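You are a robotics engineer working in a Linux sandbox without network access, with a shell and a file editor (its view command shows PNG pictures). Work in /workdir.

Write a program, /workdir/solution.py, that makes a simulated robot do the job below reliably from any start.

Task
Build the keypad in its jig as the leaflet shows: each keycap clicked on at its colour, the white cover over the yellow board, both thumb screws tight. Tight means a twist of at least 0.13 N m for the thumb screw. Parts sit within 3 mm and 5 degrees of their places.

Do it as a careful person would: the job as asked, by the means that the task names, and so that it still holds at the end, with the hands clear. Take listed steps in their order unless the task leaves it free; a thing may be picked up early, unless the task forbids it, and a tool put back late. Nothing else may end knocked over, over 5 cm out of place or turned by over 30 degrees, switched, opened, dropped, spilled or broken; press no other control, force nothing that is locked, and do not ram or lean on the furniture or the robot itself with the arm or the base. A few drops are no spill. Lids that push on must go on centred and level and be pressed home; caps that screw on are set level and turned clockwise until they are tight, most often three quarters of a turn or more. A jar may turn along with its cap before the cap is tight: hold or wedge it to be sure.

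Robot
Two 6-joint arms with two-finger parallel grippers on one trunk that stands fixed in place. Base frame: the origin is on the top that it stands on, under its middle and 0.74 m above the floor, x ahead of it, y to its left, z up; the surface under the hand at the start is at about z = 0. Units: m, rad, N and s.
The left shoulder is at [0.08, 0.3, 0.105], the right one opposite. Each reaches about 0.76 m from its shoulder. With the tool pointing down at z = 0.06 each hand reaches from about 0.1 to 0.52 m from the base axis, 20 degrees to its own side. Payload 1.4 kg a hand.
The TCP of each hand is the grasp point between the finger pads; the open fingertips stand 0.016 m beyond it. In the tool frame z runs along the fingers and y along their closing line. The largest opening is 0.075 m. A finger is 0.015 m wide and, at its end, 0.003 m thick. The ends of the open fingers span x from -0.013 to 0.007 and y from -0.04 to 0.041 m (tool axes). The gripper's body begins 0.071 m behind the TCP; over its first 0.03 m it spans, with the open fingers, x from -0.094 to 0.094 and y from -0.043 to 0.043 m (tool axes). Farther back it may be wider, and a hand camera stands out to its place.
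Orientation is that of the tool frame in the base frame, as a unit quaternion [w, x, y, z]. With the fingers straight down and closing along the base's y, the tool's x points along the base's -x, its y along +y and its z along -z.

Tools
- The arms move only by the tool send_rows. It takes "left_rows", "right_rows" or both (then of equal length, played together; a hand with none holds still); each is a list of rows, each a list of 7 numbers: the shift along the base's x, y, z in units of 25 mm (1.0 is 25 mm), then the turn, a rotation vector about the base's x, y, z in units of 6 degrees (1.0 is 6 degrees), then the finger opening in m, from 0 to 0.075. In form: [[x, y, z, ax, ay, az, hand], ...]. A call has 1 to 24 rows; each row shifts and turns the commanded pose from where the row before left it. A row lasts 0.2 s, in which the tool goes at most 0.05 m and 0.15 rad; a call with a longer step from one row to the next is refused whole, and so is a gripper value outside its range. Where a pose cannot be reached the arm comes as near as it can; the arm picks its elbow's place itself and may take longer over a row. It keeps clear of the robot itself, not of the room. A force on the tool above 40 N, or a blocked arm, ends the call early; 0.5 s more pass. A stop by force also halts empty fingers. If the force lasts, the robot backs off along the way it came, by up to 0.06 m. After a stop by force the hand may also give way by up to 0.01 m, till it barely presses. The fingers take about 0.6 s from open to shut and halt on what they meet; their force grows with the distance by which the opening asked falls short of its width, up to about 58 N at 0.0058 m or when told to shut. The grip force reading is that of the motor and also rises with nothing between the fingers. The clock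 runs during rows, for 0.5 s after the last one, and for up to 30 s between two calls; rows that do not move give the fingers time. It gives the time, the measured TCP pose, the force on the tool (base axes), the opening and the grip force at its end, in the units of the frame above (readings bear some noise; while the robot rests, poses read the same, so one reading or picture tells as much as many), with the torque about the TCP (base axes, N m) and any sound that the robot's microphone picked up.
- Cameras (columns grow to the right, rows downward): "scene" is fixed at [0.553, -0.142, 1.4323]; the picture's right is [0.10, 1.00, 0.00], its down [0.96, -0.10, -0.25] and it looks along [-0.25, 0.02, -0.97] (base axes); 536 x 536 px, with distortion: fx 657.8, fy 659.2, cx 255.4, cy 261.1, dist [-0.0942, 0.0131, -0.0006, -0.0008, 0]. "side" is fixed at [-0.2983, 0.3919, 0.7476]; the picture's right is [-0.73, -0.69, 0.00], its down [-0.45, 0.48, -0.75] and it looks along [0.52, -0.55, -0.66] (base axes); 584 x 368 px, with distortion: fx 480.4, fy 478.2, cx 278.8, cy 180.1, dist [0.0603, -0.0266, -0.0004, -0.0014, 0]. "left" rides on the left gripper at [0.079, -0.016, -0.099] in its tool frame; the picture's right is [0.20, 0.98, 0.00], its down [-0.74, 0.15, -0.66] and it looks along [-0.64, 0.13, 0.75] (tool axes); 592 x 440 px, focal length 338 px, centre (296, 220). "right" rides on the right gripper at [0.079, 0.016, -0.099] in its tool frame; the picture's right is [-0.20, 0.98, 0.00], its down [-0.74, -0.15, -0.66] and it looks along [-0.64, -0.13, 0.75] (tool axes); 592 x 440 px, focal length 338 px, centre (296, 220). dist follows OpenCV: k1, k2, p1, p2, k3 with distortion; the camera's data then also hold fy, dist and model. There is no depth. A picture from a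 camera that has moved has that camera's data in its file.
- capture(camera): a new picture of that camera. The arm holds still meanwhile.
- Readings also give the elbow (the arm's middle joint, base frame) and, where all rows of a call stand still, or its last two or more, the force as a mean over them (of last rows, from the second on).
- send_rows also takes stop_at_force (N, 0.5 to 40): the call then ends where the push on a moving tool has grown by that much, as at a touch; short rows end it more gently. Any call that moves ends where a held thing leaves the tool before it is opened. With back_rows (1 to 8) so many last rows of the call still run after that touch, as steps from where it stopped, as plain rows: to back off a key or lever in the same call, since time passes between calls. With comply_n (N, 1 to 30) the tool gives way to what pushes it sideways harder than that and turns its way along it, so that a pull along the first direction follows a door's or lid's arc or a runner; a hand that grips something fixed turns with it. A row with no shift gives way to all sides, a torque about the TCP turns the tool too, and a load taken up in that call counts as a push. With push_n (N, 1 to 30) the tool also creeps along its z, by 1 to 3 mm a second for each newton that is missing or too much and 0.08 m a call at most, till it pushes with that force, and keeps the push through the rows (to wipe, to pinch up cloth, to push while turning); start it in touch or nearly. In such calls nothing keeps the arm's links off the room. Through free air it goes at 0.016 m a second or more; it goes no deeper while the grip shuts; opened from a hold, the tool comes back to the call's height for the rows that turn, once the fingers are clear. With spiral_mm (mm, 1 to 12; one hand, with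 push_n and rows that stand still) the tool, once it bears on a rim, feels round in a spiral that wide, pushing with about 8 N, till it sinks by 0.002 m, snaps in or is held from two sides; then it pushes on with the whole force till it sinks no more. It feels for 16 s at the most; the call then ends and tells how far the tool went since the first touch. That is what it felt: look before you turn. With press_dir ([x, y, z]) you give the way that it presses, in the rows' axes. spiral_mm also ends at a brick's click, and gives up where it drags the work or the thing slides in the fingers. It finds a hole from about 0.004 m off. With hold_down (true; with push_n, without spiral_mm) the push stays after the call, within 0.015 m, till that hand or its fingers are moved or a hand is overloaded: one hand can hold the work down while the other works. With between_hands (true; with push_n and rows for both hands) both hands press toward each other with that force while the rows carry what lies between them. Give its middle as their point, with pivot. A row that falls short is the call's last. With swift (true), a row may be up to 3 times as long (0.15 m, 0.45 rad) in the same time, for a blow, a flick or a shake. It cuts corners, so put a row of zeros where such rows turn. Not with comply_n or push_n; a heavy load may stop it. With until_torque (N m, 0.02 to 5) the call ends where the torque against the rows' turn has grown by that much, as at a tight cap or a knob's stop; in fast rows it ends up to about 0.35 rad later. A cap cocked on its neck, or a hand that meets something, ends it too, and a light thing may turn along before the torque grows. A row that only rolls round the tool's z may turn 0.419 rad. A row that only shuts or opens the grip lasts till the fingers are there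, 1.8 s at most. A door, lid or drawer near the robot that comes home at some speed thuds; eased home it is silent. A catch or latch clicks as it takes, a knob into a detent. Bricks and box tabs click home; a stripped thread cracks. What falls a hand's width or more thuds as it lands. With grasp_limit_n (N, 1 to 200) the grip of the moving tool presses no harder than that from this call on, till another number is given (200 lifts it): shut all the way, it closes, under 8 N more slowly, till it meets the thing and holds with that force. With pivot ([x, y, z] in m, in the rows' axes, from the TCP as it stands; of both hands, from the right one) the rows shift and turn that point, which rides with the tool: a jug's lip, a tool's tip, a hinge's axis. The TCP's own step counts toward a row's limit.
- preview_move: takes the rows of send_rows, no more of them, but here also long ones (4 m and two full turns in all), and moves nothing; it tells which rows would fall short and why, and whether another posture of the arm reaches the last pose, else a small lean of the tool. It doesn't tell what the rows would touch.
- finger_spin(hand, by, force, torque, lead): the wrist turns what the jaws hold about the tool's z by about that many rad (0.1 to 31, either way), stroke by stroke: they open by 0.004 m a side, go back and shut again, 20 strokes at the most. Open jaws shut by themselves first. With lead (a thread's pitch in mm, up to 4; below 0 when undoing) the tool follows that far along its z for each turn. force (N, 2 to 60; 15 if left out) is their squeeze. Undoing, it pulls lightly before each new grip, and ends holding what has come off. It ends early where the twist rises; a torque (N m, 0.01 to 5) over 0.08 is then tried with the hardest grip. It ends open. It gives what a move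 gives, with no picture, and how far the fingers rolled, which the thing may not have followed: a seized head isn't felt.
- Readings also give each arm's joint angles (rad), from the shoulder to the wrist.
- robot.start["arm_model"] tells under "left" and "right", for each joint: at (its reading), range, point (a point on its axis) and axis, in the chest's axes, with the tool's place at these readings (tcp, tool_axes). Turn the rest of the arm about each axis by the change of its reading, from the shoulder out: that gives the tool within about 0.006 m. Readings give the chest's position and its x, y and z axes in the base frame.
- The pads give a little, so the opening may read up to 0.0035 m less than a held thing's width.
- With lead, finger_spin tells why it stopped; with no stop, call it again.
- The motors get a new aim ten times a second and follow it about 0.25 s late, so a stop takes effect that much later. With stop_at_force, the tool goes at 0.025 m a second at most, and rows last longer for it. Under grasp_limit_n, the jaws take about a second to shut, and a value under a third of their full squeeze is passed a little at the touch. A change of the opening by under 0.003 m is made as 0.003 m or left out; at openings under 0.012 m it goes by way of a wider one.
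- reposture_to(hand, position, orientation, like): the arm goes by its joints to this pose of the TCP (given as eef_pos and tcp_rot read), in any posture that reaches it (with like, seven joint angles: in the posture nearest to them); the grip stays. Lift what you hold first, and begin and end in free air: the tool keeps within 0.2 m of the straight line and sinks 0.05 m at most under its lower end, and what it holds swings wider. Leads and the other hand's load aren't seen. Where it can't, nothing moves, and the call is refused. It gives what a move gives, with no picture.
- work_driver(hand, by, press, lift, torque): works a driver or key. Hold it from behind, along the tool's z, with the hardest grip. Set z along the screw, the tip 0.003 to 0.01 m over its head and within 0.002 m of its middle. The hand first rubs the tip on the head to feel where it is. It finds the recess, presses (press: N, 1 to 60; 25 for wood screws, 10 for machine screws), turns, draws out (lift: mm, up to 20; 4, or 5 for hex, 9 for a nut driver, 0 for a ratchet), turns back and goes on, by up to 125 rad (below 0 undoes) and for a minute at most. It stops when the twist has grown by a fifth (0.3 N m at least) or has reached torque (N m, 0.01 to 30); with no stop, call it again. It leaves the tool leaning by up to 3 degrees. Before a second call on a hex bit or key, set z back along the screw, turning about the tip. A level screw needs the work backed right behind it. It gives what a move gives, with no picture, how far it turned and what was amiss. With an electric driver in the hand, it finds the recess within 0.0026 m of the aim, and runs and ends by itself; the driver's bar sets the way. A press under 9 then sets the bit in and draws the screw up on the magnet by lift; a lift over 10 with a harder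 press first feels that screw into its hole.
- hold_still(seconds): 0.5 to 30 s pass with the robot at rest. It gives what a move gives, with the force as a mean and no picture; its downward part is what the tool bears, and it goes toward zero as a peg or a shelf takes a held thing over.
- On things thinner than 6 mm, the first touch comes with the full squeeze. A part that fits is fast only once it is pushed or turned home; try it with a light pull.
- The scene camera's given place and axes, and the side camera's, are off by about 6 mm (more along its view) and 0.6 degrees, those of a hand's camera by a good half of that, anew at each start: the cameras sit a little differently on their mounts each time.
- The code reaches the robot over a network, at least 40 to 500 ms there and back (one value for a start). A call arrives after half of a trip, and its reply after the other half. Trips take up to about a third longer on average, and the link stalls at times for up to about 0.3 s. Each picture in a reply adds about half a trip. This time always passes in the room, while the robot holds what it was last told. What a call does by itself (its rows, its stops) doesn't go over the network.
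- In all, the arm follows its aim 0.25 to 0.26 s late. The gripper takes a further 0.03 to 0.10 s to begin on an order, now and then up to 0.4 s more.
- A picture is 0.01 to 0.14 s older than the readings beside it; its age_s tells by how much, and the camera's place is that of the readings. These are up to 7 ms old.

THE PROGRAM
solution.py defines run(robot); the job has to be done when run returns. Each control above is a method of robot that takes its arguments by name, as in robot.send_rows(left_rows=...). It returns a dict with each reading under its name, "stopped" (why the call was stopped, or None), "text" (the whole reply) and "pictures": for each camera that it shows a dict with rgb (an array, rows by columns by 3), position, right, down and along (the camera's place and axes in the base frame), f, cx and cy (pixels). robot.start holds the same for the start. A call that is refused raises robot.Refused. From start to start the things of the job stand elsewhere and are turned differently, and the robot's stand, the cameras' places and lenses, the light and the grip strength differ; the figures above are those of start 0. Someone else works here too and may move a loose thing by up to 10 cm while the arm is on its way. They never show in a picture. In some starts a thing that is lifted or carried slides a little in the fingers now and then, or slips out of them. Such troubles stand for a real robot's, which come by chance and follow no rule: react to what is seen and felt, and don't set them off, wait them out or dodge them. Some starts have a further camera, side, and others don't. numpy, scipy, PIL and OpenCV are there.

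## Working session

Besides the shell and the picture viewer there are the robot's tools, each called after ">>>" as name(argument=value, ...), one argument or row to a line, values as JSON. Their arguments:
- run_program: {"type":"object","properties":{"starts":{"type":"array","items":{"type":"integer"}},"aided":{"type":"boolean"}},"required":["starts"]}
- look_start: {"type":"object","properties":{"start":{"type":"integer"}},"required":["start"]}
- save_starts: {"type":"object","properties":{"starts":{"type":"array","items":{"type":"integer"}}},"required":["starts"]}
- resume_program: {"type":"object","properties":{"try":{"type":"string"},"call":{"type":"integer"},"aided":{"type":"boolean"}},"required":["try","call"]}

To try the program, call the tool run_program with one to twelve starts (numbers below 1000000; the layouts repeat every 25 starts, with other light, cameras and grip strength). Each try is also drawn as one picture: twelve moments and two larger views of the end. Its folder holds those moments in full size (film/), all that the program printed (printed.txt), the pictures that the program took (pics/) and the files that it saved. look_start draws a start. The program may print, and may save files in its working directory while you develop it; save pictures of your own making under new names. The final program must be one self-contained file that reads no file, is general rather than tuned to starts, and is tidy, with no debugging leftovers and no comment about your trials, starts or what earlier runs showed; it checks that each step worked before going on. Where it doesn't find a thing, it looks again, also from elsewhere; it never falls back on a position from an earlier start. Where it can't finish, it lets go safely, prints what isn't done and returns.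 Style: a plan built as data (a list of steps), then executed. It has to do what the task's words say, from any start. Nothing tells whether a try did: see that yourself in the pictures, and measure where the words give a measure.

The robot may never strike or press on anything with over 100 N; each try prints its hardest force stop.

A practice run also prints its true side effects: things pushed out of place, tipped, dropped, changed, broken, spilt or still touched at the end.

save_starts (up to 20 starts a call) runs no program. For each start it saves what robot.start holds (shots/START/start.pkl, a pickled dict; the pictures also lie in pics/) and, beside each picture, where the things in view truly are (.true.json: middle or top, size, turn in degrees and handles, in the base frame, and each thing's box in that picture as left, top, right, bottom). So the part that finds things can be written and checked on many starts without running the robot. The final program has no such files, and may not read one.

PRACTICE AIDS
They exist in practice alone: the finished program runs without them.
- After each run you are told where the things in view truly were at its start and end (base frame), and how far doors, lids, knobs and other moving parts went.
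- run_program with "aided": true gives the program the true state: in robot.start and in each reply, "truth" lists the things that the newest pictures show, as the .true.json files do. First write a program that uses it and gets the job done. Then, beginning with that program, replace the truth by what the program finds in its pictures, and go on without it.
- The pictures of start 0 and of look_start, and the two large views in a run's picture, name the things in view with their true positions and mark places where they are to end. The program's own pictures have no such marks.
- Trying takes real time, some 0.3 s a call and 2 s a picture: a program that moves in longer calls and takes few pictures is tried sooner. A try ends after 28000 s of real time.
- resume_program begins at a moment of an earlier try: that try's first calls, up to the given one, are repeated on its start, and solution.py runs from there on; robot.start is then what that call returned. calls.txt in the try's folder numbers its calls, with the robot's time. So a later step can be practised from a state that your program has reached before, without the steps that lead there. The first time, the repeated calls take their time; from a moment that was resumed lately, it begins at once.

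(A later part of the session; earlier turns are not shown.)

```bash
cd /workdir; cat src/00_head* src/10_geometry* src/20_shapes* src/30_vision*
```

```text
from collections import Counter
from contextlib import suppress
from dataclasses import dataclass
from functools import lru_cache
from itertools import islice, product

import cv2
import numpy as np
from scipy.linalg import block_diag
from scipy.spatial import ConvexHull
from scipy.spatial.transform import Rotation

# ---------------------------------------------------------------- geometry

MM = 0.001
UP = np.array([0.0, 0.0, 1.0])
norm = np.linalg.norm


def unit(v):
    return v / norm(v, axis=-1, keepdims=True)


def turn(vector):
    return Rotation.from_rotvec(vector).as_matrix()


def turn_of(matrix):
    return Rotation.from_matrix(matrix).as_rotvec()


def pose(position=(0, 0, 0), rotation=None):
    T = np.eye(4)
    T[:3, 3] = position
    if rotation is not None:
        T[:3, :3] = rotation
    return T


def flat(x, y, yaw=0.0, z=0.0):
    """The pose of something that lies level."""
    return pose((x, y, z), turn(UP * yaw))


def inverse(T):
    return pose(-T[:3, :3].T @ T[:3, 3], T[:3, :3].T)


def apply(T, points):
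    return np.asarray(points) @ T[:3, :3].T + T[:3, 3]


def heading(T):
    return np.arctan2(T[1, 0], T[0, 0])


def tilt(T):
    return np.arccos(np.clip(T[2, 2], -1, 1))


def upright(T):
    return T[2, 2] > 0.95


def wrap(angle):
    return (angle + np.pi) % (2 * np.pi) - np.pi


def nudged(T, step):
    """T shifted and turned about its own origin by a six-vector in the parent's axes."""
    return pose(T[:3, 3] + step[:3], turn(step[3:]) @ T[:3, :3])


def difference(A, B):
    """The six-vector that nudges B into A."""
    return np.r_[A[:3, 3] - B[:3, 3], turn_of(A[:3, :3] @ B[:3, :3].T)]


def shifted(T, offset):
    return pose(T[:3, 3] + offset, T[:3, :3])


def doubt(across, up, tilting, turning):
    """The standard deviations of a pose, from mm and degrees."""
    return np.r_[np.array([across, across, up]) * MM, np.radians([tilting, tilting, turning])]


def both(rotation):
    """A rotation that acts on six-vectors."""
    return np.kron(np.eye(2), rotation)


def lever(offset):
    """What a nudge of a body does at a point of it that lies so far away."""
    matrix = np.eye(6)
    matrix[:3, 3:] = np.cross(offset, np.eye(3))
    return matrix


# ---------------------------------------------------------------- shapes

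COLOURS = dict(
    wood=(192, 163, 132), plate=(125, 125, 125), guide=(55, 85, 145), stop=(180, 48, 42),
    case=(72, 72, 76), floor=(55, 55, 59), brass=(170, 125, 35), hole=(45, 38, 32),
    yellow=(210, 162, 20), white=(222, 218, 212), steel=(135, 130, 126), stem=(205, 198, 182),
    red=(190, 50, 45), green=(48, 135, 65), blue=(48, 85, 175), orange=(222, 115, 38),
    black=(40, 38, 38), mint=(60, 160, 90), finger=(48, 45, 42), paper=(215, 206, 185),
    metal=(135, 130, 126))
COLOURS.update({name + " shade": np.multiply(colour, 0.3) for name, colour in COLOURS.items()})
GLARE = dict(yellow=(235, 228, 215), case=(140, 140, 142), floor=(105, 105, 108), steel=(240, 238, 235), metal=(205, 202, 196))
PALETTES = np.array([list({**COLOURS, **shiny}.values()) for shiny in ({}, GLARE, dict(metal=(66, 64, 60)))], float)
MATERIAL = {name: i for i, name in enumerate(COLOURS)}
SLABS = unit(np.array([(np.cos(a), np.sin(a), 0) for a in np.arange(8) * np.pi / 4]
                      + [UP, -UP, (0, 265, 96.5), (0, -265, 96.5)]))


def box(x, y, length, width, low, high, corner=0.0):
    """The corners of an upright block, with its vertical edges rounded."""
    steps = np.radians([0, 45, 90] if corner else [45])
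    outline = [(x + sx * (length / 2 - corner + corner * np.cos(a)), y + sy * (width / 2 - corner + corner * np.sin(a)))
               for sx in (-1, 1) for sy in (-1, 1) for a in steps]
    return np.array([(u, v, z) for u, v in outline for z in (low, high)])


def lathe(x, y, *rings, sides=20):
    """The corners of an upright round body, from its (diameter, height) rings."""
    angles = np.arange(sides) * 2 * np.pi / sides
    return np.array([(x + d / 2 * np.cos(a), y + d / 2 * np.sin(a), z) for d, z in rings for a in angles])


class Shape:
    """Convex solids, given as (corners in mm, material), with sample points along their edges."""

    def __init__(self, solids, spacing=2.5):
        solids = self.solids = list(solids)
        self.planes, self.balls, self.materials = [], [], []
        self.corners = np.vstack([corners for corners, _ in solids]) * MM
        self.radius, self.span = norm(self.corners, axis=1).max(), norm(self.corners[:, :2], axis=1).max()
        self.bounds = np.array([(corners * MM @ SLABS.T).max(0) for corners, _ in solids if np.ptp(corners[:, 2]) > 0.3])
        ends, share, normals, first = [], [], [], 0
        for corners, material in solids:
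            hull = ConvexHull(corners * MM)
            middle = corners.mean(0) * MM
            self.planes.append(np.unique(hull.equations.round(7), axis=0))
            self.balls.append((middle, norm(corners * MM - middle, axis=1).max()))
            self.materials.append(MATERIAL[material])
            thin = np.ptp(corners[:, 2]) < 0.3
            for face, others in enumerate(hull.neighbors):
                for k, other in enumerate(others):
                    a, b = hull.equations[face, :3], hull.equations[other, :3]
                    if other < face or a @ b > 0.9999 or (thin and max(a[2], b[2]) < 0.9):
                        continue
                    i, j = np.delete(hull.simplices[face], k)
                    count = max(1, round(norm(corners[i] - corners[j]) / spacing))
                    for t in (np.arange(count) + 0.5) / count:
                        ends.append((first + i, first + j))
                        share.append(t)
                        normals.append((a, b))
            first += len(corners)
        self.palettes = PALETTES[[0] + [n for n in (1, 2) if (PALETTES[n] != PALETTES[0])[self.materials].any()]]
        self.ends, self.share, self.normals = np.array(ends), np.array(share)[:, None], np.array(normals)
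        a, b = self.corners[self.ends[:, 0]], self.corners[self.ends[:, 1]]
        self.points, self.tangents = a + (b - a) * self.share, unit(b - a)
        self.sharp = (self.normals[:, 0] * self.normals[:, 1]).sum(1) < 0.6

    def distance(self, points):
        """A lower bound of how far each point is from the shape."""
        reach = points @ SLABS.T
        gaps = (reach - self.bounds.max(0)).max(1)
        near = gaps < 0.03
        gaps[near] = (reach[near, None] - self.bounds).max(2).min(1)
        return gaps

    def cast(self, eye, rays):
        """Distance, material (-1 for none) and normal of what each unit ray meets first."""
        depth, material, normal = np.full(len(rays), np.inf), np.full(len(rays), -1), np.tile(UP, (len(rays), 1))
        for planes, (middle, radius), paint in zip(self.planes, self.balls, self.materials):
            near = np.flatnonzero((middle - eye) @ (middle - eye) - (rays @ (middle - eye)) ** 2 <= radius ** 2)
            if not len(near):
                continue
            slope = rays[near] @ planes[:, :3].T
            reach = -(planes[:, :3] @ eye + planes[:, 3]) / np.where(slope == 0, 1e-12, slope)
            entry = np.where(slope < 0, reach, -np.inf)
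            face, enter = entry.argmax(1), entry.max(1)
            hit = (enter < np.where(slope < 0, np.inf, reach).min(1)) & (enter > 0) & (enter < depth[near])
            near = near[hit]
            depth[near], material[near], normal[near] = enter[hit], paint, planes[face[hit], :3]
        return depth, material, normal


# ---------------------------------------------------------------- pictures

OPPONENT = np.array([[0.17, 0.22, 0.11], [0.8, -0.8, 0.0], [0.35, 0.35, -0.7]])


def tone(rgb):
    """Brightness and two hues; differences of it do not depend on the light's strength or cast."""
    return np.log(rgb + 14.0) @ OPPONENT.T


def likeness(seen, expected):
    return 2 * (seen * expected).sum(-1) / ((seen ** 2).sum(-1) + (expected ** 2).sum(-1) + 1e-9)


class View:
    """A picture with its lens and its camera's pose."""

    def __init__(self, picture):
        self.rgb = np.ascontiguousarray(picture["rgb"], np.uint8)
        axes = np.array([picture["right"], picture["down"], picture["along"]], float).T
        self.T = pose(picture["position"], Rotation.from_matrix(axes).as_matrix())
        self.focal = np.array([picture["f"], picture.get("fy", picture["f"])])
        self.centre = np.array([picture["cx"], picture["cy"]]) - 0.5
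        self.dist = np.array(picture.get("dist", np.zeros(5)), float)
        self.free = np.zeros(self.rgb.shape[:2], np.uint8)
        self.free[3:-3, 3:-3] = 1

    def pixels(self, points):
        """Where points, given in the camera's axes, show."""
        xy = np.clip(points[..., :2] / np.maximum(points[..., 2:], 1e-3), -9, 9)
        if self.dist.any():
            k1, k2, p1, p2, k3 = self.dist
            x, y, r2 = xy[..., 0], xy[..., 1], np.minimum((xy ** 2).sum(-1), 2.5)
            gain = 1 + r2 * (k1 + r2 * (k2 + r2 * k3))
            xy = np.stack([x * gain + 2 * p1 * x * y + p2 * (r2 + 2 * x * x),
                           y * gain + p1 * (r2 + 2 * y * y) + 2 * p2 * x * y], -1)
        return xy * self.focal + self.centre

    def shows(self, pixels):
        u, v = np.moveaxis(np.rint(pixels).astype(int), -1, 0)
        return self.free[np.clip(v, 0, self.free.shape[0] - 1), np.clip(u, 0, self.free.shape[1] - 1)] > 0

    def sample(self, pixels):
        grid = pixels.reshape(len(pixels), -1, 2).astype(np.float32)
        colours = cv2.remap(self.rgb, grid, None, cv2.INTER_LINEAR, borderMode=cv2.BORDER_REPLICATE)
        return np.float32(colours).reshape(pixels.shape[:-1] + (3,))

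    def tones(self):
        return cv2.transform(cv2.log(np.float32(cv2.GaussianBlur(self.rgb, (0, 0), 1.1)) + 14), OPPONENT)

    def hide(self, points):
        """Leave out the part of the picture that these points, in the camera's axes, span."""
        if (points[:, 2] > 0).any():
            outline = cv2.convexHull(self.pixels(points).round().astype(np.int32))
            cv2.fillConvexPoly(self.free, outline, 0)
            cv2.polylines(self.free, [outline], True, 0, 6)


def render(view, scene, rays, palettes=PALETTES[:1]):
    """Depth and the possible tones along rays, in a scene of (shape, pose in the camera's axes) on the table."""
    depth, facing, paint = np.full(len(rays), np.inf), np.ones(len(rays)), np.full(len(rays), MATERIAL["wood"])
    behind, mirror = paint.copy(), np.zeros(len(rays), bool)
    for shape, T in scene:
        near = np.flatnonzero(norm(np.cross(rays, T[:3, 3]), axis=1) <= shape.radius)
        if len(near):
            far, material, normal = shape.cast(inverse(T)[:3, 3], rays[near] @ T[:3, :3])
            first = far < depth[near]
            near = near[first]
            depth[near], paint[near], facing[near] = far[first], material[first], normal[first] @ (view.T @ T)[2, :3]
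            # Metal that doesn't face up mirrors what lies behind it, or else the table.
            mirror = (paint == MATERIAL["metal"]) & (facing < 0.22)
            behind = np.where(mirror, behind, paint)
    paints = (behind, np.where(mirror, MATERIAL["wood"], paint))[:1 + mirror.any()]
    light = np.where(mirror, 0.85, 0.62 + 0.38 * facing.clip(0))
    return depth, tone(np.concatenate([palettes[:, each] for each in paints]) * light[:, None])


class Outline:
    """The edges that a shape at a pose (in the camera's axes) should show, with their changes of colour."""

    def __init__(self, view, shape, T, others=(), gap=1.5, most=600):
        self.view, eye = view, inverse(T)[:3, 3]
        facing = ((eye - shape.points)[:, None] * shape.normals).sum(-1) > 0
        seen = apply(T, shape.points)
        index = np.flatnonzero(((facing[:, 0] != facing[:, 1]) | (facing.all(1) & shape.sharp))
                               & (seen[:, 2] > 0.02) & view.shows(view.pixels(seen)))
        index = index[np.random.default_rng(0).permutation(len(index))[:3 * most]]
        rays, far = unit(seen[index]), norm(seen[index], axis=1)
        across = np.cross(rays, shape.tangents[index] @ T[:3, :3].T)
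        side = across / (norm(across, axis=1, keepdims=True) + 1e-9) * gap / view.focal[0]
        depth, tones = render(view, [*others, (shape, T)], np.vstack([rays, unit(rays + side), unit(rays - side)]),
                              shape.palettes)
        (own, *beside), (_, one, other) = np.split(depth, 3), np.split(tones, 3, axis=1)
        keep = np.flatnonzero((own > far - 0.0004) & (np.minimum(*beside) > far - 0.012)
                              & (norm(one - other, axis=2)[0] > 0.12) & (norm(across, axis=1) > 0.25))[:most]
        self.changes = (one - other)[:, keep, None]
        self.strength = norm(self.changes[0, :, 0], axis=1)
        self.points, self.tangents = shape.points[index[keep]], shape.tangents[index[keep]]
        self.side = (side * far[:, None])[keep] @ T[:3, :3]

    def project(self, T):
        """The pixels of the edge points and the normals of the edges there."""
        at, ahead, beside = (self.view.pixels(apply(T, self.points + d)) for d in (0, self.tangents * 1e-4, self.side))
        normal = unit((ahead - at)[:, ::-1] * [1, -1] + 1e-12)
        return at, normal * np.sign(((beside - at) * normal).sum(1))[:, None]

    def search(self, T, reach):
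        """For each point: how far along its normal the picture has such an edge, and how alike that is."""
        at, normal = self.project(T)
        steps, rows = np.arange(-reach - 2, reach + 3), np.arange(len(at))
        line = at[:, None] + steps[:, None] * normal[:, None]
        along = (normal[:, ::-1] * [1, -1])[:, None]
        profile = sum(self.view.sample(line + k * along) for k in (-0.8, 0.8)) / 2
        ahead, behind = (profile[:, 3:-1] + profile[:, 4:]) / 2, (profile[:, 1:-3] + profile[:, :-4]) / 2
        alike = likeness(tone(ahead) - tone(behind), self.changes)
        weights = (self.changes @ OPPONENT) / ((ahead + behind) / 2 + 14)
        slope = profile[:, 2:] - profile[:, :-2]
        before, here, after = ((s * weights).sum(-1) for s in (slope[:, :-2], slope[:, 1:-1], slope[:, 2:]))
        alike *= (here >= before) & (here > after) & (here > 0) & self.view.shows(line[:, 2:-2])
        best = (alike.max(0) * np.exp(-0.5 * (steps[2:-2] / reach) ** 2)).argmax(1)
        chosen = alike[:, rows, best].argmax(0), rows, best
        alike, before, here, after = alike[chosen], before[chosen], here[chosen], after[chosen]
        offset = steps[2:-2][best] + np.clip(0.5 * (before - after) / np.minimum(before - 2 * here + after, -1e-9), -1, 1)
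        return at, normal, offset, np.where(alike > 0.3, alike, 0)

    def gradient(self, T, normal):
        """How a nudge of the pose moves each point along its normal, in pixels."""
        points = apply(T, self.points)
        pull = normal * self.view.focal / points[:, 2:]
        pull = np.c_[pull, -(pull * points[:, :2]).sum(1) / points[:, 2]]
        return np.c_[pull, np.cross(points - T[:3, 3], pull)]


@dataclass
class Fit:
    T: np.ndarray
    information: np.ndarray
    score: float = 0.0
    count: int = 0
    sought: int = 0


def fit(view, shape, T, prior, others=(), reaches=(8, 5, 3, 2, 2), expected=None):
    """Refine a shape's pose in the camera's axes; the score is the share of its edges that are found."""
    expected = T if expected is None else expected
    for n, reach in enumerate(reaches):
        if n in (0, len(reaches) - 2):
            outline = Outline(view, shape, T, others)
        if len(outline.points) < 8:
            return Fit(T, np.zeros((6, 6)))
        _, normal, offset, alike = outline.search(T, reach)
        J, step = outline.gradient(T, normal), np.zeros(6)
        trust = alike * np.minimum(outline.strength / 0.5, 1) * min(1.0, 150 / len(alike)) / 0.6 ** 2
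        for scale in (reach / 1.5, reach / 2.5, reach / 3.5, reach / 3.5):
            weight = trust / (1 + ((offset - J @ step) / scale) ** 2) ** 2
            information = J.T @ (J * weight[:, None])
            step = np.linalg.solve(information + prior, J.T @ (weight * offset) + prior @ difference(expected, T))
        T = nudged(T, step)
    found = (alike > 0) & (abs(offset - J @ step) < 1.0)
    strength = np.minimum(outline.strength, 0.6)
    return Fit(T, information, float(strength @ found / strength.sum()), int(found.sum()), len(found))


def best_shifts(view, shape, T, reach, others=()):
    """Slide the shape's outline over the picture: the pose where it matches best, and how well."""
    outline = Outline(view, shape, T, others, gap=2.0, most=160)
    if len(outline.points) < 8:
        return T, 0.0
    tones, (at, normal) = view.tones(), outline.project(T)
    steps = np.arange(-reach, reach + 1, 2.0)
    shifts = np.stack(np.meshgrid(steps, steps), -1).reshape(-1, 2)
    grid = (at[:, None] + shifts).astype(np.float32)
    one, other = (cv2.remap(tones, grid + np.float32(k * normal[:, None]), None, cv2.INTER_LINEAR,
                            borderMode=cv2.BORDER_REPLICATE) for k in (2.5, -2.5))
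    alike = likeness(one - other, np.float32(outline.changes)).max(0).clip(0) ** 2
    score = np.where(view.shows(grid), alike, 0.1).mean(0)
    best = (score * (1 - 0.15 * (shifts ** 2).sum(1) / reach ** 2)).argmax()
    middle = apply(T, outline.points).mean(0)
    goal = middle + np.r_[shifts[best] / view.focal * middle[2], 0]
    return pose(rotation=turn(np.cross(unit(middle), unit(goal)))) @ T, float(score[best])
```

```bash
cd /workdir; cat src/40* src/50* src/60*
```

```text
# ---------------------------------------------------------------- arm kinematics

SIDES = dict(left=1, right=-1)
AXES = np.eye(3)[[2, 1, 1, 1, 0, 2]]
LINKS = np.array([(0.02, 0, 0), (0, 0, 0.264), (-0.06, 0, 0.245), (0, 0, 0.074), (0, 0, 0), (0.044, 0, 0.1663)])
LIMITS = np.array([(-2.58, 2.58), (-1.53, 2.05), (0.5, 3.05), (-1.535, 1.535), (-1.53, 1.53), (-2.059, 2.059)])
FOREARM, KINK = np.hypot(*LINKS[2, ::2]), np.arctan2(*LINKS[2, ::2])
DOWN = np.diag([-1.0, 1.0, -1.0])


def shoulder(side):
    return np.array([0.06, 0.3 * SIDES[side], 0.105])


def link_frames(side, joints, flaws=None):
    """The poses at the six joints and, last, of the tool; each can have a small flaw, in its own axes."""
    frames, T = [], pose(shoulder(side))
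    for n, rotation in enumerate(turn(AXES * joints[:, None])):
        frames.append(T if flaws is None else T @ flaws[n])
        T = frames[-1] @ pose(rotation @ LINKS[n], rotation)
    return frames + [T if flaws is None else T @ flaws[6]]


def posture_of(side, T):
    """Tool poses as swing, radius of the wrist, height of the tool, pitch, sideways lean and roll."""
    x, y, _ = np.moveaxis(T[..., :3, 3] - T[..., :3, :3] @ LINKS[5] - shoulder(side), -1, 0)
    T, radius = np.moveaxis(T, (-2, -1), (0, 1)), np.hypot(x, y)
    out, across = (x * T[0, :3] + y * T[1, :3]) / radius, (x * T[1, :3] - y * T[0, :3]) / radius
    return np.array([np.arctan2(y, x), radius, T[2, 3], np.arctan2(out[2], T[2, 2]) % (2 * np.pi),
                     -np.arcsin(np.clip(across[2], -1, 1)), np.arctan2(across[0], across[1])])


def pose_of(side, posture):
    swing, radius, height, pitch, lean, roll = posture
    rotation = Rotation.from_euler("ZYX", (swing, pitch, lean)).as_matrix() @ turn(UP * roll)
    x, y, _ = shoulder(side) + radius * np.array([np.cos(swing), np.sin(swing), 0]) + rotation @ LINKS[5]
    return pose((x, y, height), rotation)


def joints_for(side, T):
    """The joint angles that put the tool at T; where it is too far, the elbow is past its limit."""
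    swing, radius, height, pitch, lean, roll = posture_of(side, T)
    r = radius - LINKS[0, 0] - LINKS[3, 2] * np.sin(pitch)
    z = height - T[..., 2, :3] @ LINKS[5] - shoulder(side)[2] - LINKS[3, 2] * np.cos(pitch)
    upper = LINKS[1, 2]
    bend = np.arccos(np.clip((r * r + z * z - upper ** 2 - FOREARM ** 2) / (2 * upper * FOREARM), -1, 1))
    lift = np.arctan2(r, z) - np.arctan2(FOREARM * np.sin(bend), upper + FOREARM * np.cos(bend))
    return np.stack([swing, lift, bend - KINK, pitch - lift - bend + KINK, lean, roll], -1)


def distance(a, b):
    """About how far the hand goes between two sets of joint angles."""
    return abs(b - a) @ (0.45, 0.3, 0.3, 0.2, 0.2, 0.15)


def slack(joints):
    """How far the joints are from their nearest limit, in rad."""
    return np.minimum(joints - LIMITS[:, 0], LIMITS[:, 1] - joints).min(-1)


# ---------------------------------------------------------------- the parts, in mm, with +x toward the cable gland

KEY_COLOURS = ("red", "green", "blue", "orange", "black")
KEYS = [(colour, -74 + 32 * n, y) for n, colour in enumerate(KEY_COLOURS) for y in (-12.5, 12.5)]
ENDS = (-1, 1)


def guide(middle, length, face, top, across=False):
    """A chamfered block of the jig, whose inner face is that far from the jig's middle."""
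    profile = [(0, 8), (0, top - 2), (2.6, top), (9.8, top), (9.8, 8)]
    corners = np.array([(middle + end * length / 2, face + np.sign(face) * u, z) for end in ENDS for u, z in profile])
    return corners[:, [1, 0, 2]] if across else corners


def mark(x, y, diameter, z, sides=20):
    return lathe(x, y, (diameter, z), (diameter, z + 0.02), sides=sides), "hole"


def jig_solids():
    yield box(0, 0, 300, 99.6, 0, 8), "plate"
    yield guide(0, 49.8, -123, 17.6, across=True), "stop"
    for end in ENDS:
        yield guide(18 * end, 13.8, 123, 15.8, across=True), "guide"
        for side in ENDS:
            yield guide(95.2 * end, 29.8, 28.9 * side, 15.8), "guide"


def case_solids():
    yield box(0, 0, 244, 56, 0, 2.5, 4), "floor"
    for end in ENDS:
        yield box(0, 26.5 * end, 238, 3, 0, 12), "case"
        yield box(120.5 * end, 0, 3, 50, 0, 12), "case"
        yield box(116.5 * end, 0, 4.3, 47.6, 2, 17), "case"
        yield lathe(106 * end, 0, (12, 2), (12, 30.4)), "case"
        yield lathe(106 * end, 0, (12, 30.4), (12, 30.5)), "brass"
        yield mark(106 * end, 0, 5.2, 30.5, 12)
        for x in (-88, 0, 88):
            yield lathe(x, 14.5 * end, (8.8, 2), (8.8, 18), sides=16), "case"


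def board_solids():
    yield box(0, 0, 190, 46, 0, 1.6), "yellow"
    yield box(76, 2.9, 8.8, 26, 1.6, 11.4), "mint"
    for end in ENDS:
        yield mark(88 * end, -14.1, 4.0, 1.6, 12)
    for colour, x, y in KEYS:
        yield box(x, y, 21.2, 18, 1.6, 1.62, 1.5), colour
        yield box(x, y, 11.9, 11.9, 1.6, 5.35), "black"
        yield box(x, y, 11.9, 11.9, 5.35, 5.4), "steel"
        yield lathe(x, y, (4, 5.4), (4, 8.9), (2.5, 10.4), sides=8), "stem"


def cover_solids():
    yield box(0, 0, 244, 56, 0, 23, 4), "white"
    for end in ENDS:
        yield mark(106 * end, 0, 6.7, 23, 12)
    for colour, x, y in KEYS:
        yield mark(x, y, 16.7, 23)
    for colour, x, y in KEYS[::2]:
        yield box(x, 0, 21.8, 3, 23, 23.02), colour


def cap_solids(colour):
    yield lathe(0, 0, (15, 0), (15, 14.5), (14.2, 15.6), (12.5, 16), sides=28), colour
    yield lathe(0, 0, (5, -0.05), (5, 1), sides=16), colour + " shade"


def screw_solids():
    yield lathe(0, 0, (4.6, 0), (4.6, 10), sides=8), "metal"
    yield lathe(0, 0, (13, 10), (13, 14), sides=20), "metal"
    yield lathe(0, 0, (17.8, 14), (17.8, 22), (17, 26), sides=28), "metal"


def block_solids():
    yield box(0, 0, 90, 36, 0, 14), "guide"


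def rest_solids():
    yield box(0, 0, 170, 50, 0, 4), "case"
    for end in ENDS:
        yield box(62 * end, 0, 14, 54, 0, 13), "case"


def leaflet_solids():
    yield np.vstack([box(0, 0, 420, 193, 0, 1), box(0, 0, 420, 1, 264, 265)]), "paper"


def finger_solids(width, heel=False):
    sections = [(5, -5.2, 0.3, 3.25, 16.2), (6, -26, 0.4, 6.9, -10), (6, -62, 4, 25.6, -55), (6, -90, 4, 33, -66)]
    if heel:
        sections[2:3] = (6, -50, 2, 16, -32), (6, -92, 4, 25, -50)
    for side in ENDS:
        rings = [[(x, side * (width / 2 + y), z) for x, y in ((near, gap), (near, back), (far, gap), (far, gap + 1.5))]
                 for near, far, gap, back, z in sections]
        for ring, following in zip(rings, rings[1:]):
            yield np.array(ring + following), "finger"


@dataclass(eq=False)
class Kind:
    """A sort of thing: the height at which it shows, its width in the fingers and their tips' height on it."""
    name: str
    shape: Shape
    level: float = 0.008
    width: float = 0.0
    tips: tuple = ()
    waist: float = 0.0  # The height of the middle of a round thing's barrel.

    @property
    def round(self):
        return self.waist > 0

    def tipped(self, angle):
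        """The pose of a round thing that leans so far toward +x and touches the table, its waist over the origin."""
        T = pose(rotation=turn((0, angle, 0))) @ pose(-UP * self.waist)
        return shifted(T, -UP * apply(T, self.shape.corners)[:, 2].min())


JIG = Kind("jig", Shape(jig_solids()))
LEAFLET = Kind("leaflet", Shape(leaflet_solids(), 6.0))
BLOCK = Kind("screw block", Shape(block_solids()))
REST = Kind("board rest", Shape(rest_solids()))
CASE = Kind("case", Shape(case_solids()), 0.008, 0.056, (0.004,))
BOARD = Kind("board", Shape(board_solids()), 0.017, 0.046, (-0.003, 0.0006))
COVER = Kind("cover", Shape(cover_solids()), 0.025, 0.056, (0.008,))
SCREW = Kind("thumb screw", Shape(screw_solids(), 1.0), 0.025, 0.018, (0.015,), 0.018)
CAPS = {colour: Kind(colour + " keycap", Shape(cap_solids(colour), 1.0), 0.008, 0.015, (0.007,), 0.008)
        for colour in KEY_COLOURS}
RAISED = 0.013  # How high the board lies on its rest.

# The robot's own bulk. The solids of an arm are listed by the joint in whose frame they are fixed.
FEET = [(0.06, -0.3, 0.085, 0.21), (0.06, 0.3, 0.085, 0.21), (0.0, 0.0, 0.1, 0.1)]
POLE = [lathe(0, 0, (96, 0), (96, 36)), lathe(0, 0, (66, 36), (66, 118))] + [
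    np.vstack([lathe(25 - 0.29 * z, 0, (36, z), sides=8) for z in (low, low + 70)]) for low in range(110, 750, 70)]
LINK_SOLIDS = {0: [box(0, 0, 76, 204, -105, -99), box(0, 0, 50, 194, -99, -44), lathe(0, 0, (72, -105), (72, 32), sides=8)],
               2: [box(0, 0, 56, 60, -294, -40, 12), box(0, 0, 76, 84, -40, 40, 12)],
               3: [box(60, 0, 76, 84, -283, -205, 12), box(0, 0, 60, 84, -275, -205, 12), box(0, 0, 54, 64, -205, 32, 12)],
               4: [box(-31, 0, 122, 62, -30, 30, 8), box(0, 0, 60, 70, -74, -30, 8)],
               6: [lathe(-44, 0, (64, -136), (64, -95), sides=8), box(-40, 0, 100, 140, -95, -60),
                   box(35, 0, 60, 20, -112, -90), box(83, 0, 44, 74, -118, -82)]}

# The robot stops its hand short of itself. The hand counts as balls (x, y, z, radius), and the rest as blocks
# (middle, half sizes, rounding), by the joint in whose frame they are fixed; the last two stand on the table.
FINGER_BALLS = np.array([(5, 3, 2, 14.5), (-19.5, 15, 7, 4), (4, 11, -29, 17), (-29, 6, -29, 22), (-87, 19, -62, 20),
                         (-1, 18, -57, 21), (-47, -4, -62, 42.5)]) * MM
HAND_BALLS = np.array([(-13, 30, -88, 24), (-13, -30, -88, 24), (-66, 10, -86, 42.5), (-66, -10, -86, 42.5),
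                       (90, -30, -110, 14.5), (89, -17, -115, 23)]) * MM
GUARDED = [(0, (0, 0, -81), (12.5, 83.5, 24), 16), (1, (-27, 0, -18), (13, 38.5, 25), 17),
           (2, (0, 0, -161), (0, 0, 121), 27), (2, (0, 0, -242), (0, 0, 24), 36),
           (None, (0, 0, 8), (0, 0, 23), 43.5), (None, (0, 0, 60), (0, 0, 25), 22)]
# ---------------------------------------------------------------- the cameras and the arms

FRICTION = np.array([1.5, 4.5, 2.5, 7.0, 7.5, 9.0]) * 0.001  # How far each joint trails its command.
OPEN = 0.075


class Trouble(Exception):
    """Something went wrong that another try may mend."""


class Refusal(Trouble):
    """A move that the robot cannot make; nothing has been touched."""


class FixedCamera:
    """A camera on a stand, whose true pose is a little off the given one."""

    doubt, mount = doubt(6, 10, 0.6, 0.6), np.eye(4)

    def __init__(self, robot, name, arms):
        self.robot, self.name, self.arms, self.error = robot, name, arms, np.zeros(6)
        self.given = View(robot.start["pictures"][name]).T

    def frames(self, joints):
        return [self.given @ nudged(np.eye(4), self.error)]

    def correct(self, step):
        self.error += step

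    def capture(self):
        return self.view_of(self.robot.capture(camera=self.name)["pictures"][self.name])

    def view_of(self, picture):
        """The picture as a view in which the robot is masked."""
        view = View(picture)
        view.eye, view.joints = self, None
        parts = [apply(T, corners * MM) for arm in self.arms for n, T in enumerate(arm.frames(arm.joints))
                 for corners in LINK_SOLIDS.get(n, []) + [corners for corners, _ in finger_solids(arm.width / MM) if n == 6]]
        for corners in parts + [corners * MM for corners in POLE]:
            view.hide(apply(inverse(self.given), corners))
        return view


class Arm:
    """One arm. Its poses are true ones: the readings, corrected by the flaws that the pictures reveal."""

    # Flaws at the base, at five joints, at the tool, and a last one that wanders as the arm moves.
    doubt = (np.array([(7, 7, 5, 1.1, 1.1, 1.6)] + [(0.3, 0.3, 0.3, 0.3, 1.5, 0.3)] * 3 + [
        (0.3, 0.3, 0.3, 1.5, 0.3, 0.3), (0.3, 0.3, 0.3, 0.3, 0.3, 1.5), (0.7, 0.7, 0.7, 0.25, 0.25, 0.25),
        (0.7, 0.7, 0.7, 0.2, 0.2, 0.2)]) * doubt(1, 1, 1, 1)).ravel()

    def __init__(self, robot, side):
        self.robot, self.side, self.error, self.sag = robot, side, np.zeros((8, 6)), np.zeros(6)
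        self.held, self.heard = None, ""
        self.note(robot.start)
        self.aim, self.opening, self.last_seen = self.joints.copy(), min(self.width, OPEN), self.joints
        self.parked, self.away, self.refused = self.joints, False, []
        self.mount = inverse(self.reading) @ View(robot.start["pictures"][side]).T

    def note(self, reply):
        w, *xyz = reply[self.side + "_tcp_rot"]
        self.reading = pose(reply[self.side + "_eef_pos"], Rotation.from_quat([*xyz, w]).as_matrix())
        self.joints = joints_for(self.side, self.reading)
        self.width, self.force = reply[self.side + "_width"], np.array(reply[self.side + "_ft_force"])
        self.reply, self.heard = reply, self.heard + (reply.get("heard") or "")

    def frames(self, joints):
        flaws = [pose(shift, rotation) for shift, rotation in zip(self.error[:, :3], turn(self.error[:, 3:]))]
        frames = link_frames(self.side, joints, flaws)
        return frames + [frames[-1] @ flaws[-1]]

    def correct(self, step):
        self.error += step.reshape(-1, 6)

    @property
    def T(self):
        return self.frames(self.joints)[-1]

    def joints_at(self, T, rounds=4):
        """The joint readings at which the tool truly is at T."""
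        nominal = T
        for _ in range(rounds):
            joints = joints_for(self.side, nominal)
            nominal = nudged(link_frames(self.side, joints)[-1], difference(T, self.frames(joints)[-1]))
        return joints_for(self.side, nominal)

    def slack(self, joints):
        """How far both these readings and the joints that truly go with them are from the limits."""
        return min(slack(joints), slack(joints_for(self.side, self.frames(joints)[-1])))

    def calibrate(self, picture):
        """Find from the open fingers where the camera truly sits; tells how well they matched."""
        view, fingers, given = View(picture), Shape(finger_solids(self.width / MM), 1.0), inverse(self.mount)
        view.free[300:] = 0
        rough = pose(best_shifts(view, fingers, given, 30)[0][:3, 3], given[:3, :3])
        found = fit(view, fingers, rough, np.diag(doubt(5, 5, 0.25, 0.25) ** -2), (), (12, 10, 8, 6, 4, 3, 2), given)
        if found.score > 0.7:
            self.mount = inverse(found.T)
        return found.score

    def capture(self):
        return self.view_of(self.robot.capture(camera=self.side)["pictures"][self.side])

    def view_of(self, picture):
        """The picture as a view in which the hand itself is masked."""
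        view = View(picture)
        view.eye, view.joints = self, self.joints
        for corners in [corners for corners, _ in finger_solids(self.width / MM)] + [box(-40, 0, 100, 150, -90, -63)]:
            view.hide(apply(inverse(self.mount), corners * MM))
        return view

    def rows(self, poses, short=True):
        """The rows that take the commanded pose through these nominal poses."""
        rows = []
        for before, T in zip([link_frames(self.side, self.aim)[-1], *poses], poses):
            step = difference(T, before)
            parts = int(max(norm(step[:3]) / 0.0495, norm(step[3:]) / 0.149)) + 1 if short else 1
            rows += [[*(step[:3] / parts / 0.025), *(np.degrees(step[3:]) / parts / 6), self.opening]] * parts
        return rows

    def play(self, poses, still=1, **options):
        """Send the commanded pose through these nominal poses; tells why it stopped early, if it did."""
        rows = self.rows(poses) + [[0.0] * 6 + [self.opening]] * still
        self.aim = joints_for(self.side, poses[-1]) if poses else self.aim
        for first in range(0, len(rows), 24):
            self.note(self.robot.send_rows(**{self.side + "_rows": rows[first:first + 24]}, **options))
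            stopped, short = self.reply["stopped"], any("out of reach" in name for name in self.reply)
            self.refused += [self.aim] * short
            if stopped or short:
                self.relax()
                break
        if self.held and not self.grips(self.held):
            raise Trouble(f"the {self.held.kind.name} slipped out of the fingers")
        if short:
            raise Trouble(f"the {self.side} arm fell short")
        return stopped

    def relax(self):
        """Have the commanded pose be the measured one."""
        self.aim, reply = self.joints, self.reply
        if "commanded pose is now the measured one" not in reply["text"]:
            with suppress(self.robot.Refused):
                self.note(self.robot.reposture_to(hand=self.side, position=reply[self.side + "_eef_pos"],
                                                  orientation=reply[self.side + "_tcp_rot"],
                                                  like=reply[self.side + "_joint angles"]))

    def grips(self, thing):
        least, most = (-0.0018, 0.01) if thing.stray else (-0.004, 0.0015)
        return least < self.width - thing.kind.width < most

    def accepts(self, stops):
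        """Whether the robot itself finds these joint readings in reach, one after the other."""
        stops = np.array([self.aim, *stops])
        far = np.r_[0, np.cumsum(distance(stops[:-1], stops[1:]) + 1e-6)]
        marks = np.unique(np.r_[far, np.linspace(0, far[-1], 26 - len(stops))])[1:]
        poses = [link_frames(self.side, joints)[-1] for joints in np.array([np.interp(marks, far, each) for each in stops.T]).T]
        return "every row is in reach" in self.robot.preview_move(**{self.side + "_rows": self.rows(poses, False)})["text"]

    def line(self, start, goal, speed, straight=True):
        """The poses to command so that the joints, which trail them, go from start to goal."""
        if slack(goal) < 0:
            raise Trouble(f"the {self.side} arm is at the end of its reach")
        lead = self.sag + FRICTION * np.clip((goal - self.joints) / 0.003, -1, 1)
        return path(self.side, start + lead, goal + lead, speed, straight)

    def go(self, joints, speed=1.0, straight=False):
        """Go to these joint readings through free air."""
        stopped = self.play(self.line(self.joints, joints, speed, straight))
        if stopped or norm(difference(link_frames(self.side, joints)[-1], self.reading)[:3]) > 0.015:
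            self.relax()
            raise Trouble(f"the {self.side} arm did not get through: {stopped}")
        self.sag += 0.3 * np.clip(joints - self.joints, -0.02, 0.02)

    def move(self, T, speed=0.3):
        self.go(self.joints_at(T), speed, True)

    def settle(self, T):
        """Move to pose T, which is near, until the tool is there; tells how far off it stays."""
        for _ in range(3):
            if norm(difference(T, self.T)[:3]) > 0.002:
                self.move(T)
        return norm(difference(T, self.T)[:3])

    def lower(self, start, goal, force, speed):
        """Go on the line between two poses, the first of them near, until the tool meets that force; tells if it did."""
        return bool(self.play(self.line(self.joints_at(start), self.joints_at(goal), speed), stop_at_force=force))

    def centred(self, T, angle):
        """The pose from which a roll by that angle keeps the tool nearest to T; the readings' axis is not the true one."""
        reading = link_frames(self.side, self.joints_at(T))[-1]
        passed = [self.frames(joints_for(self.side, reading @ flat(0, 0, part)))[-1][:3, 3] for part in np.linspace(0, angle, 5)]
        return shifted(T, T[:3, 3] - np.mean(passed, 0))

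    def spin(self, angle):
        """One clockwise stroke on a screw's head, which ends with open fingers; tells why it stopped early, if it did."""
        self.note(self.robot.finger_spin(hand=self.side, by=float(angle), force=30, torque=0.2, lead=0.8))
        stopped = self.reply["stopped"]
        self.relax()
        return stopped or ""

    def grip(self, opening):
        self.opening = opening
        self.play([], still=2)


def path(side, start, goal, speed=1.0, straight=False):
    """Poses between two sets of joint angles, a row apart, easing in and out: on a line, or as the joints turn."""
    first, last = (link_frames(side, joints)[-1] for joints in (start, goal))

    def at(share):
        return nudged(first, difference(last, first) * share) if straight else link_frames(side, start + (goal - start) * share)[-1]

    probes = [at(share) for share in np.linspace(0, 1, 7)]
    pieces = np.array([difference(B, A) for A, B in zip(probes, probes[1:])])
    rows = 6 * max(norm(pieces[:, :3], axis=1).max() / 0.045, norm(pieces[:, 3:], axis=1).max() / 0.14) / speed
    pace = np.ones(int(rows) + 2)
    pace[[0, -1]] = 0.5
    return [at(share) for share in np.cumsum(pace) / pace.sum()]
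```

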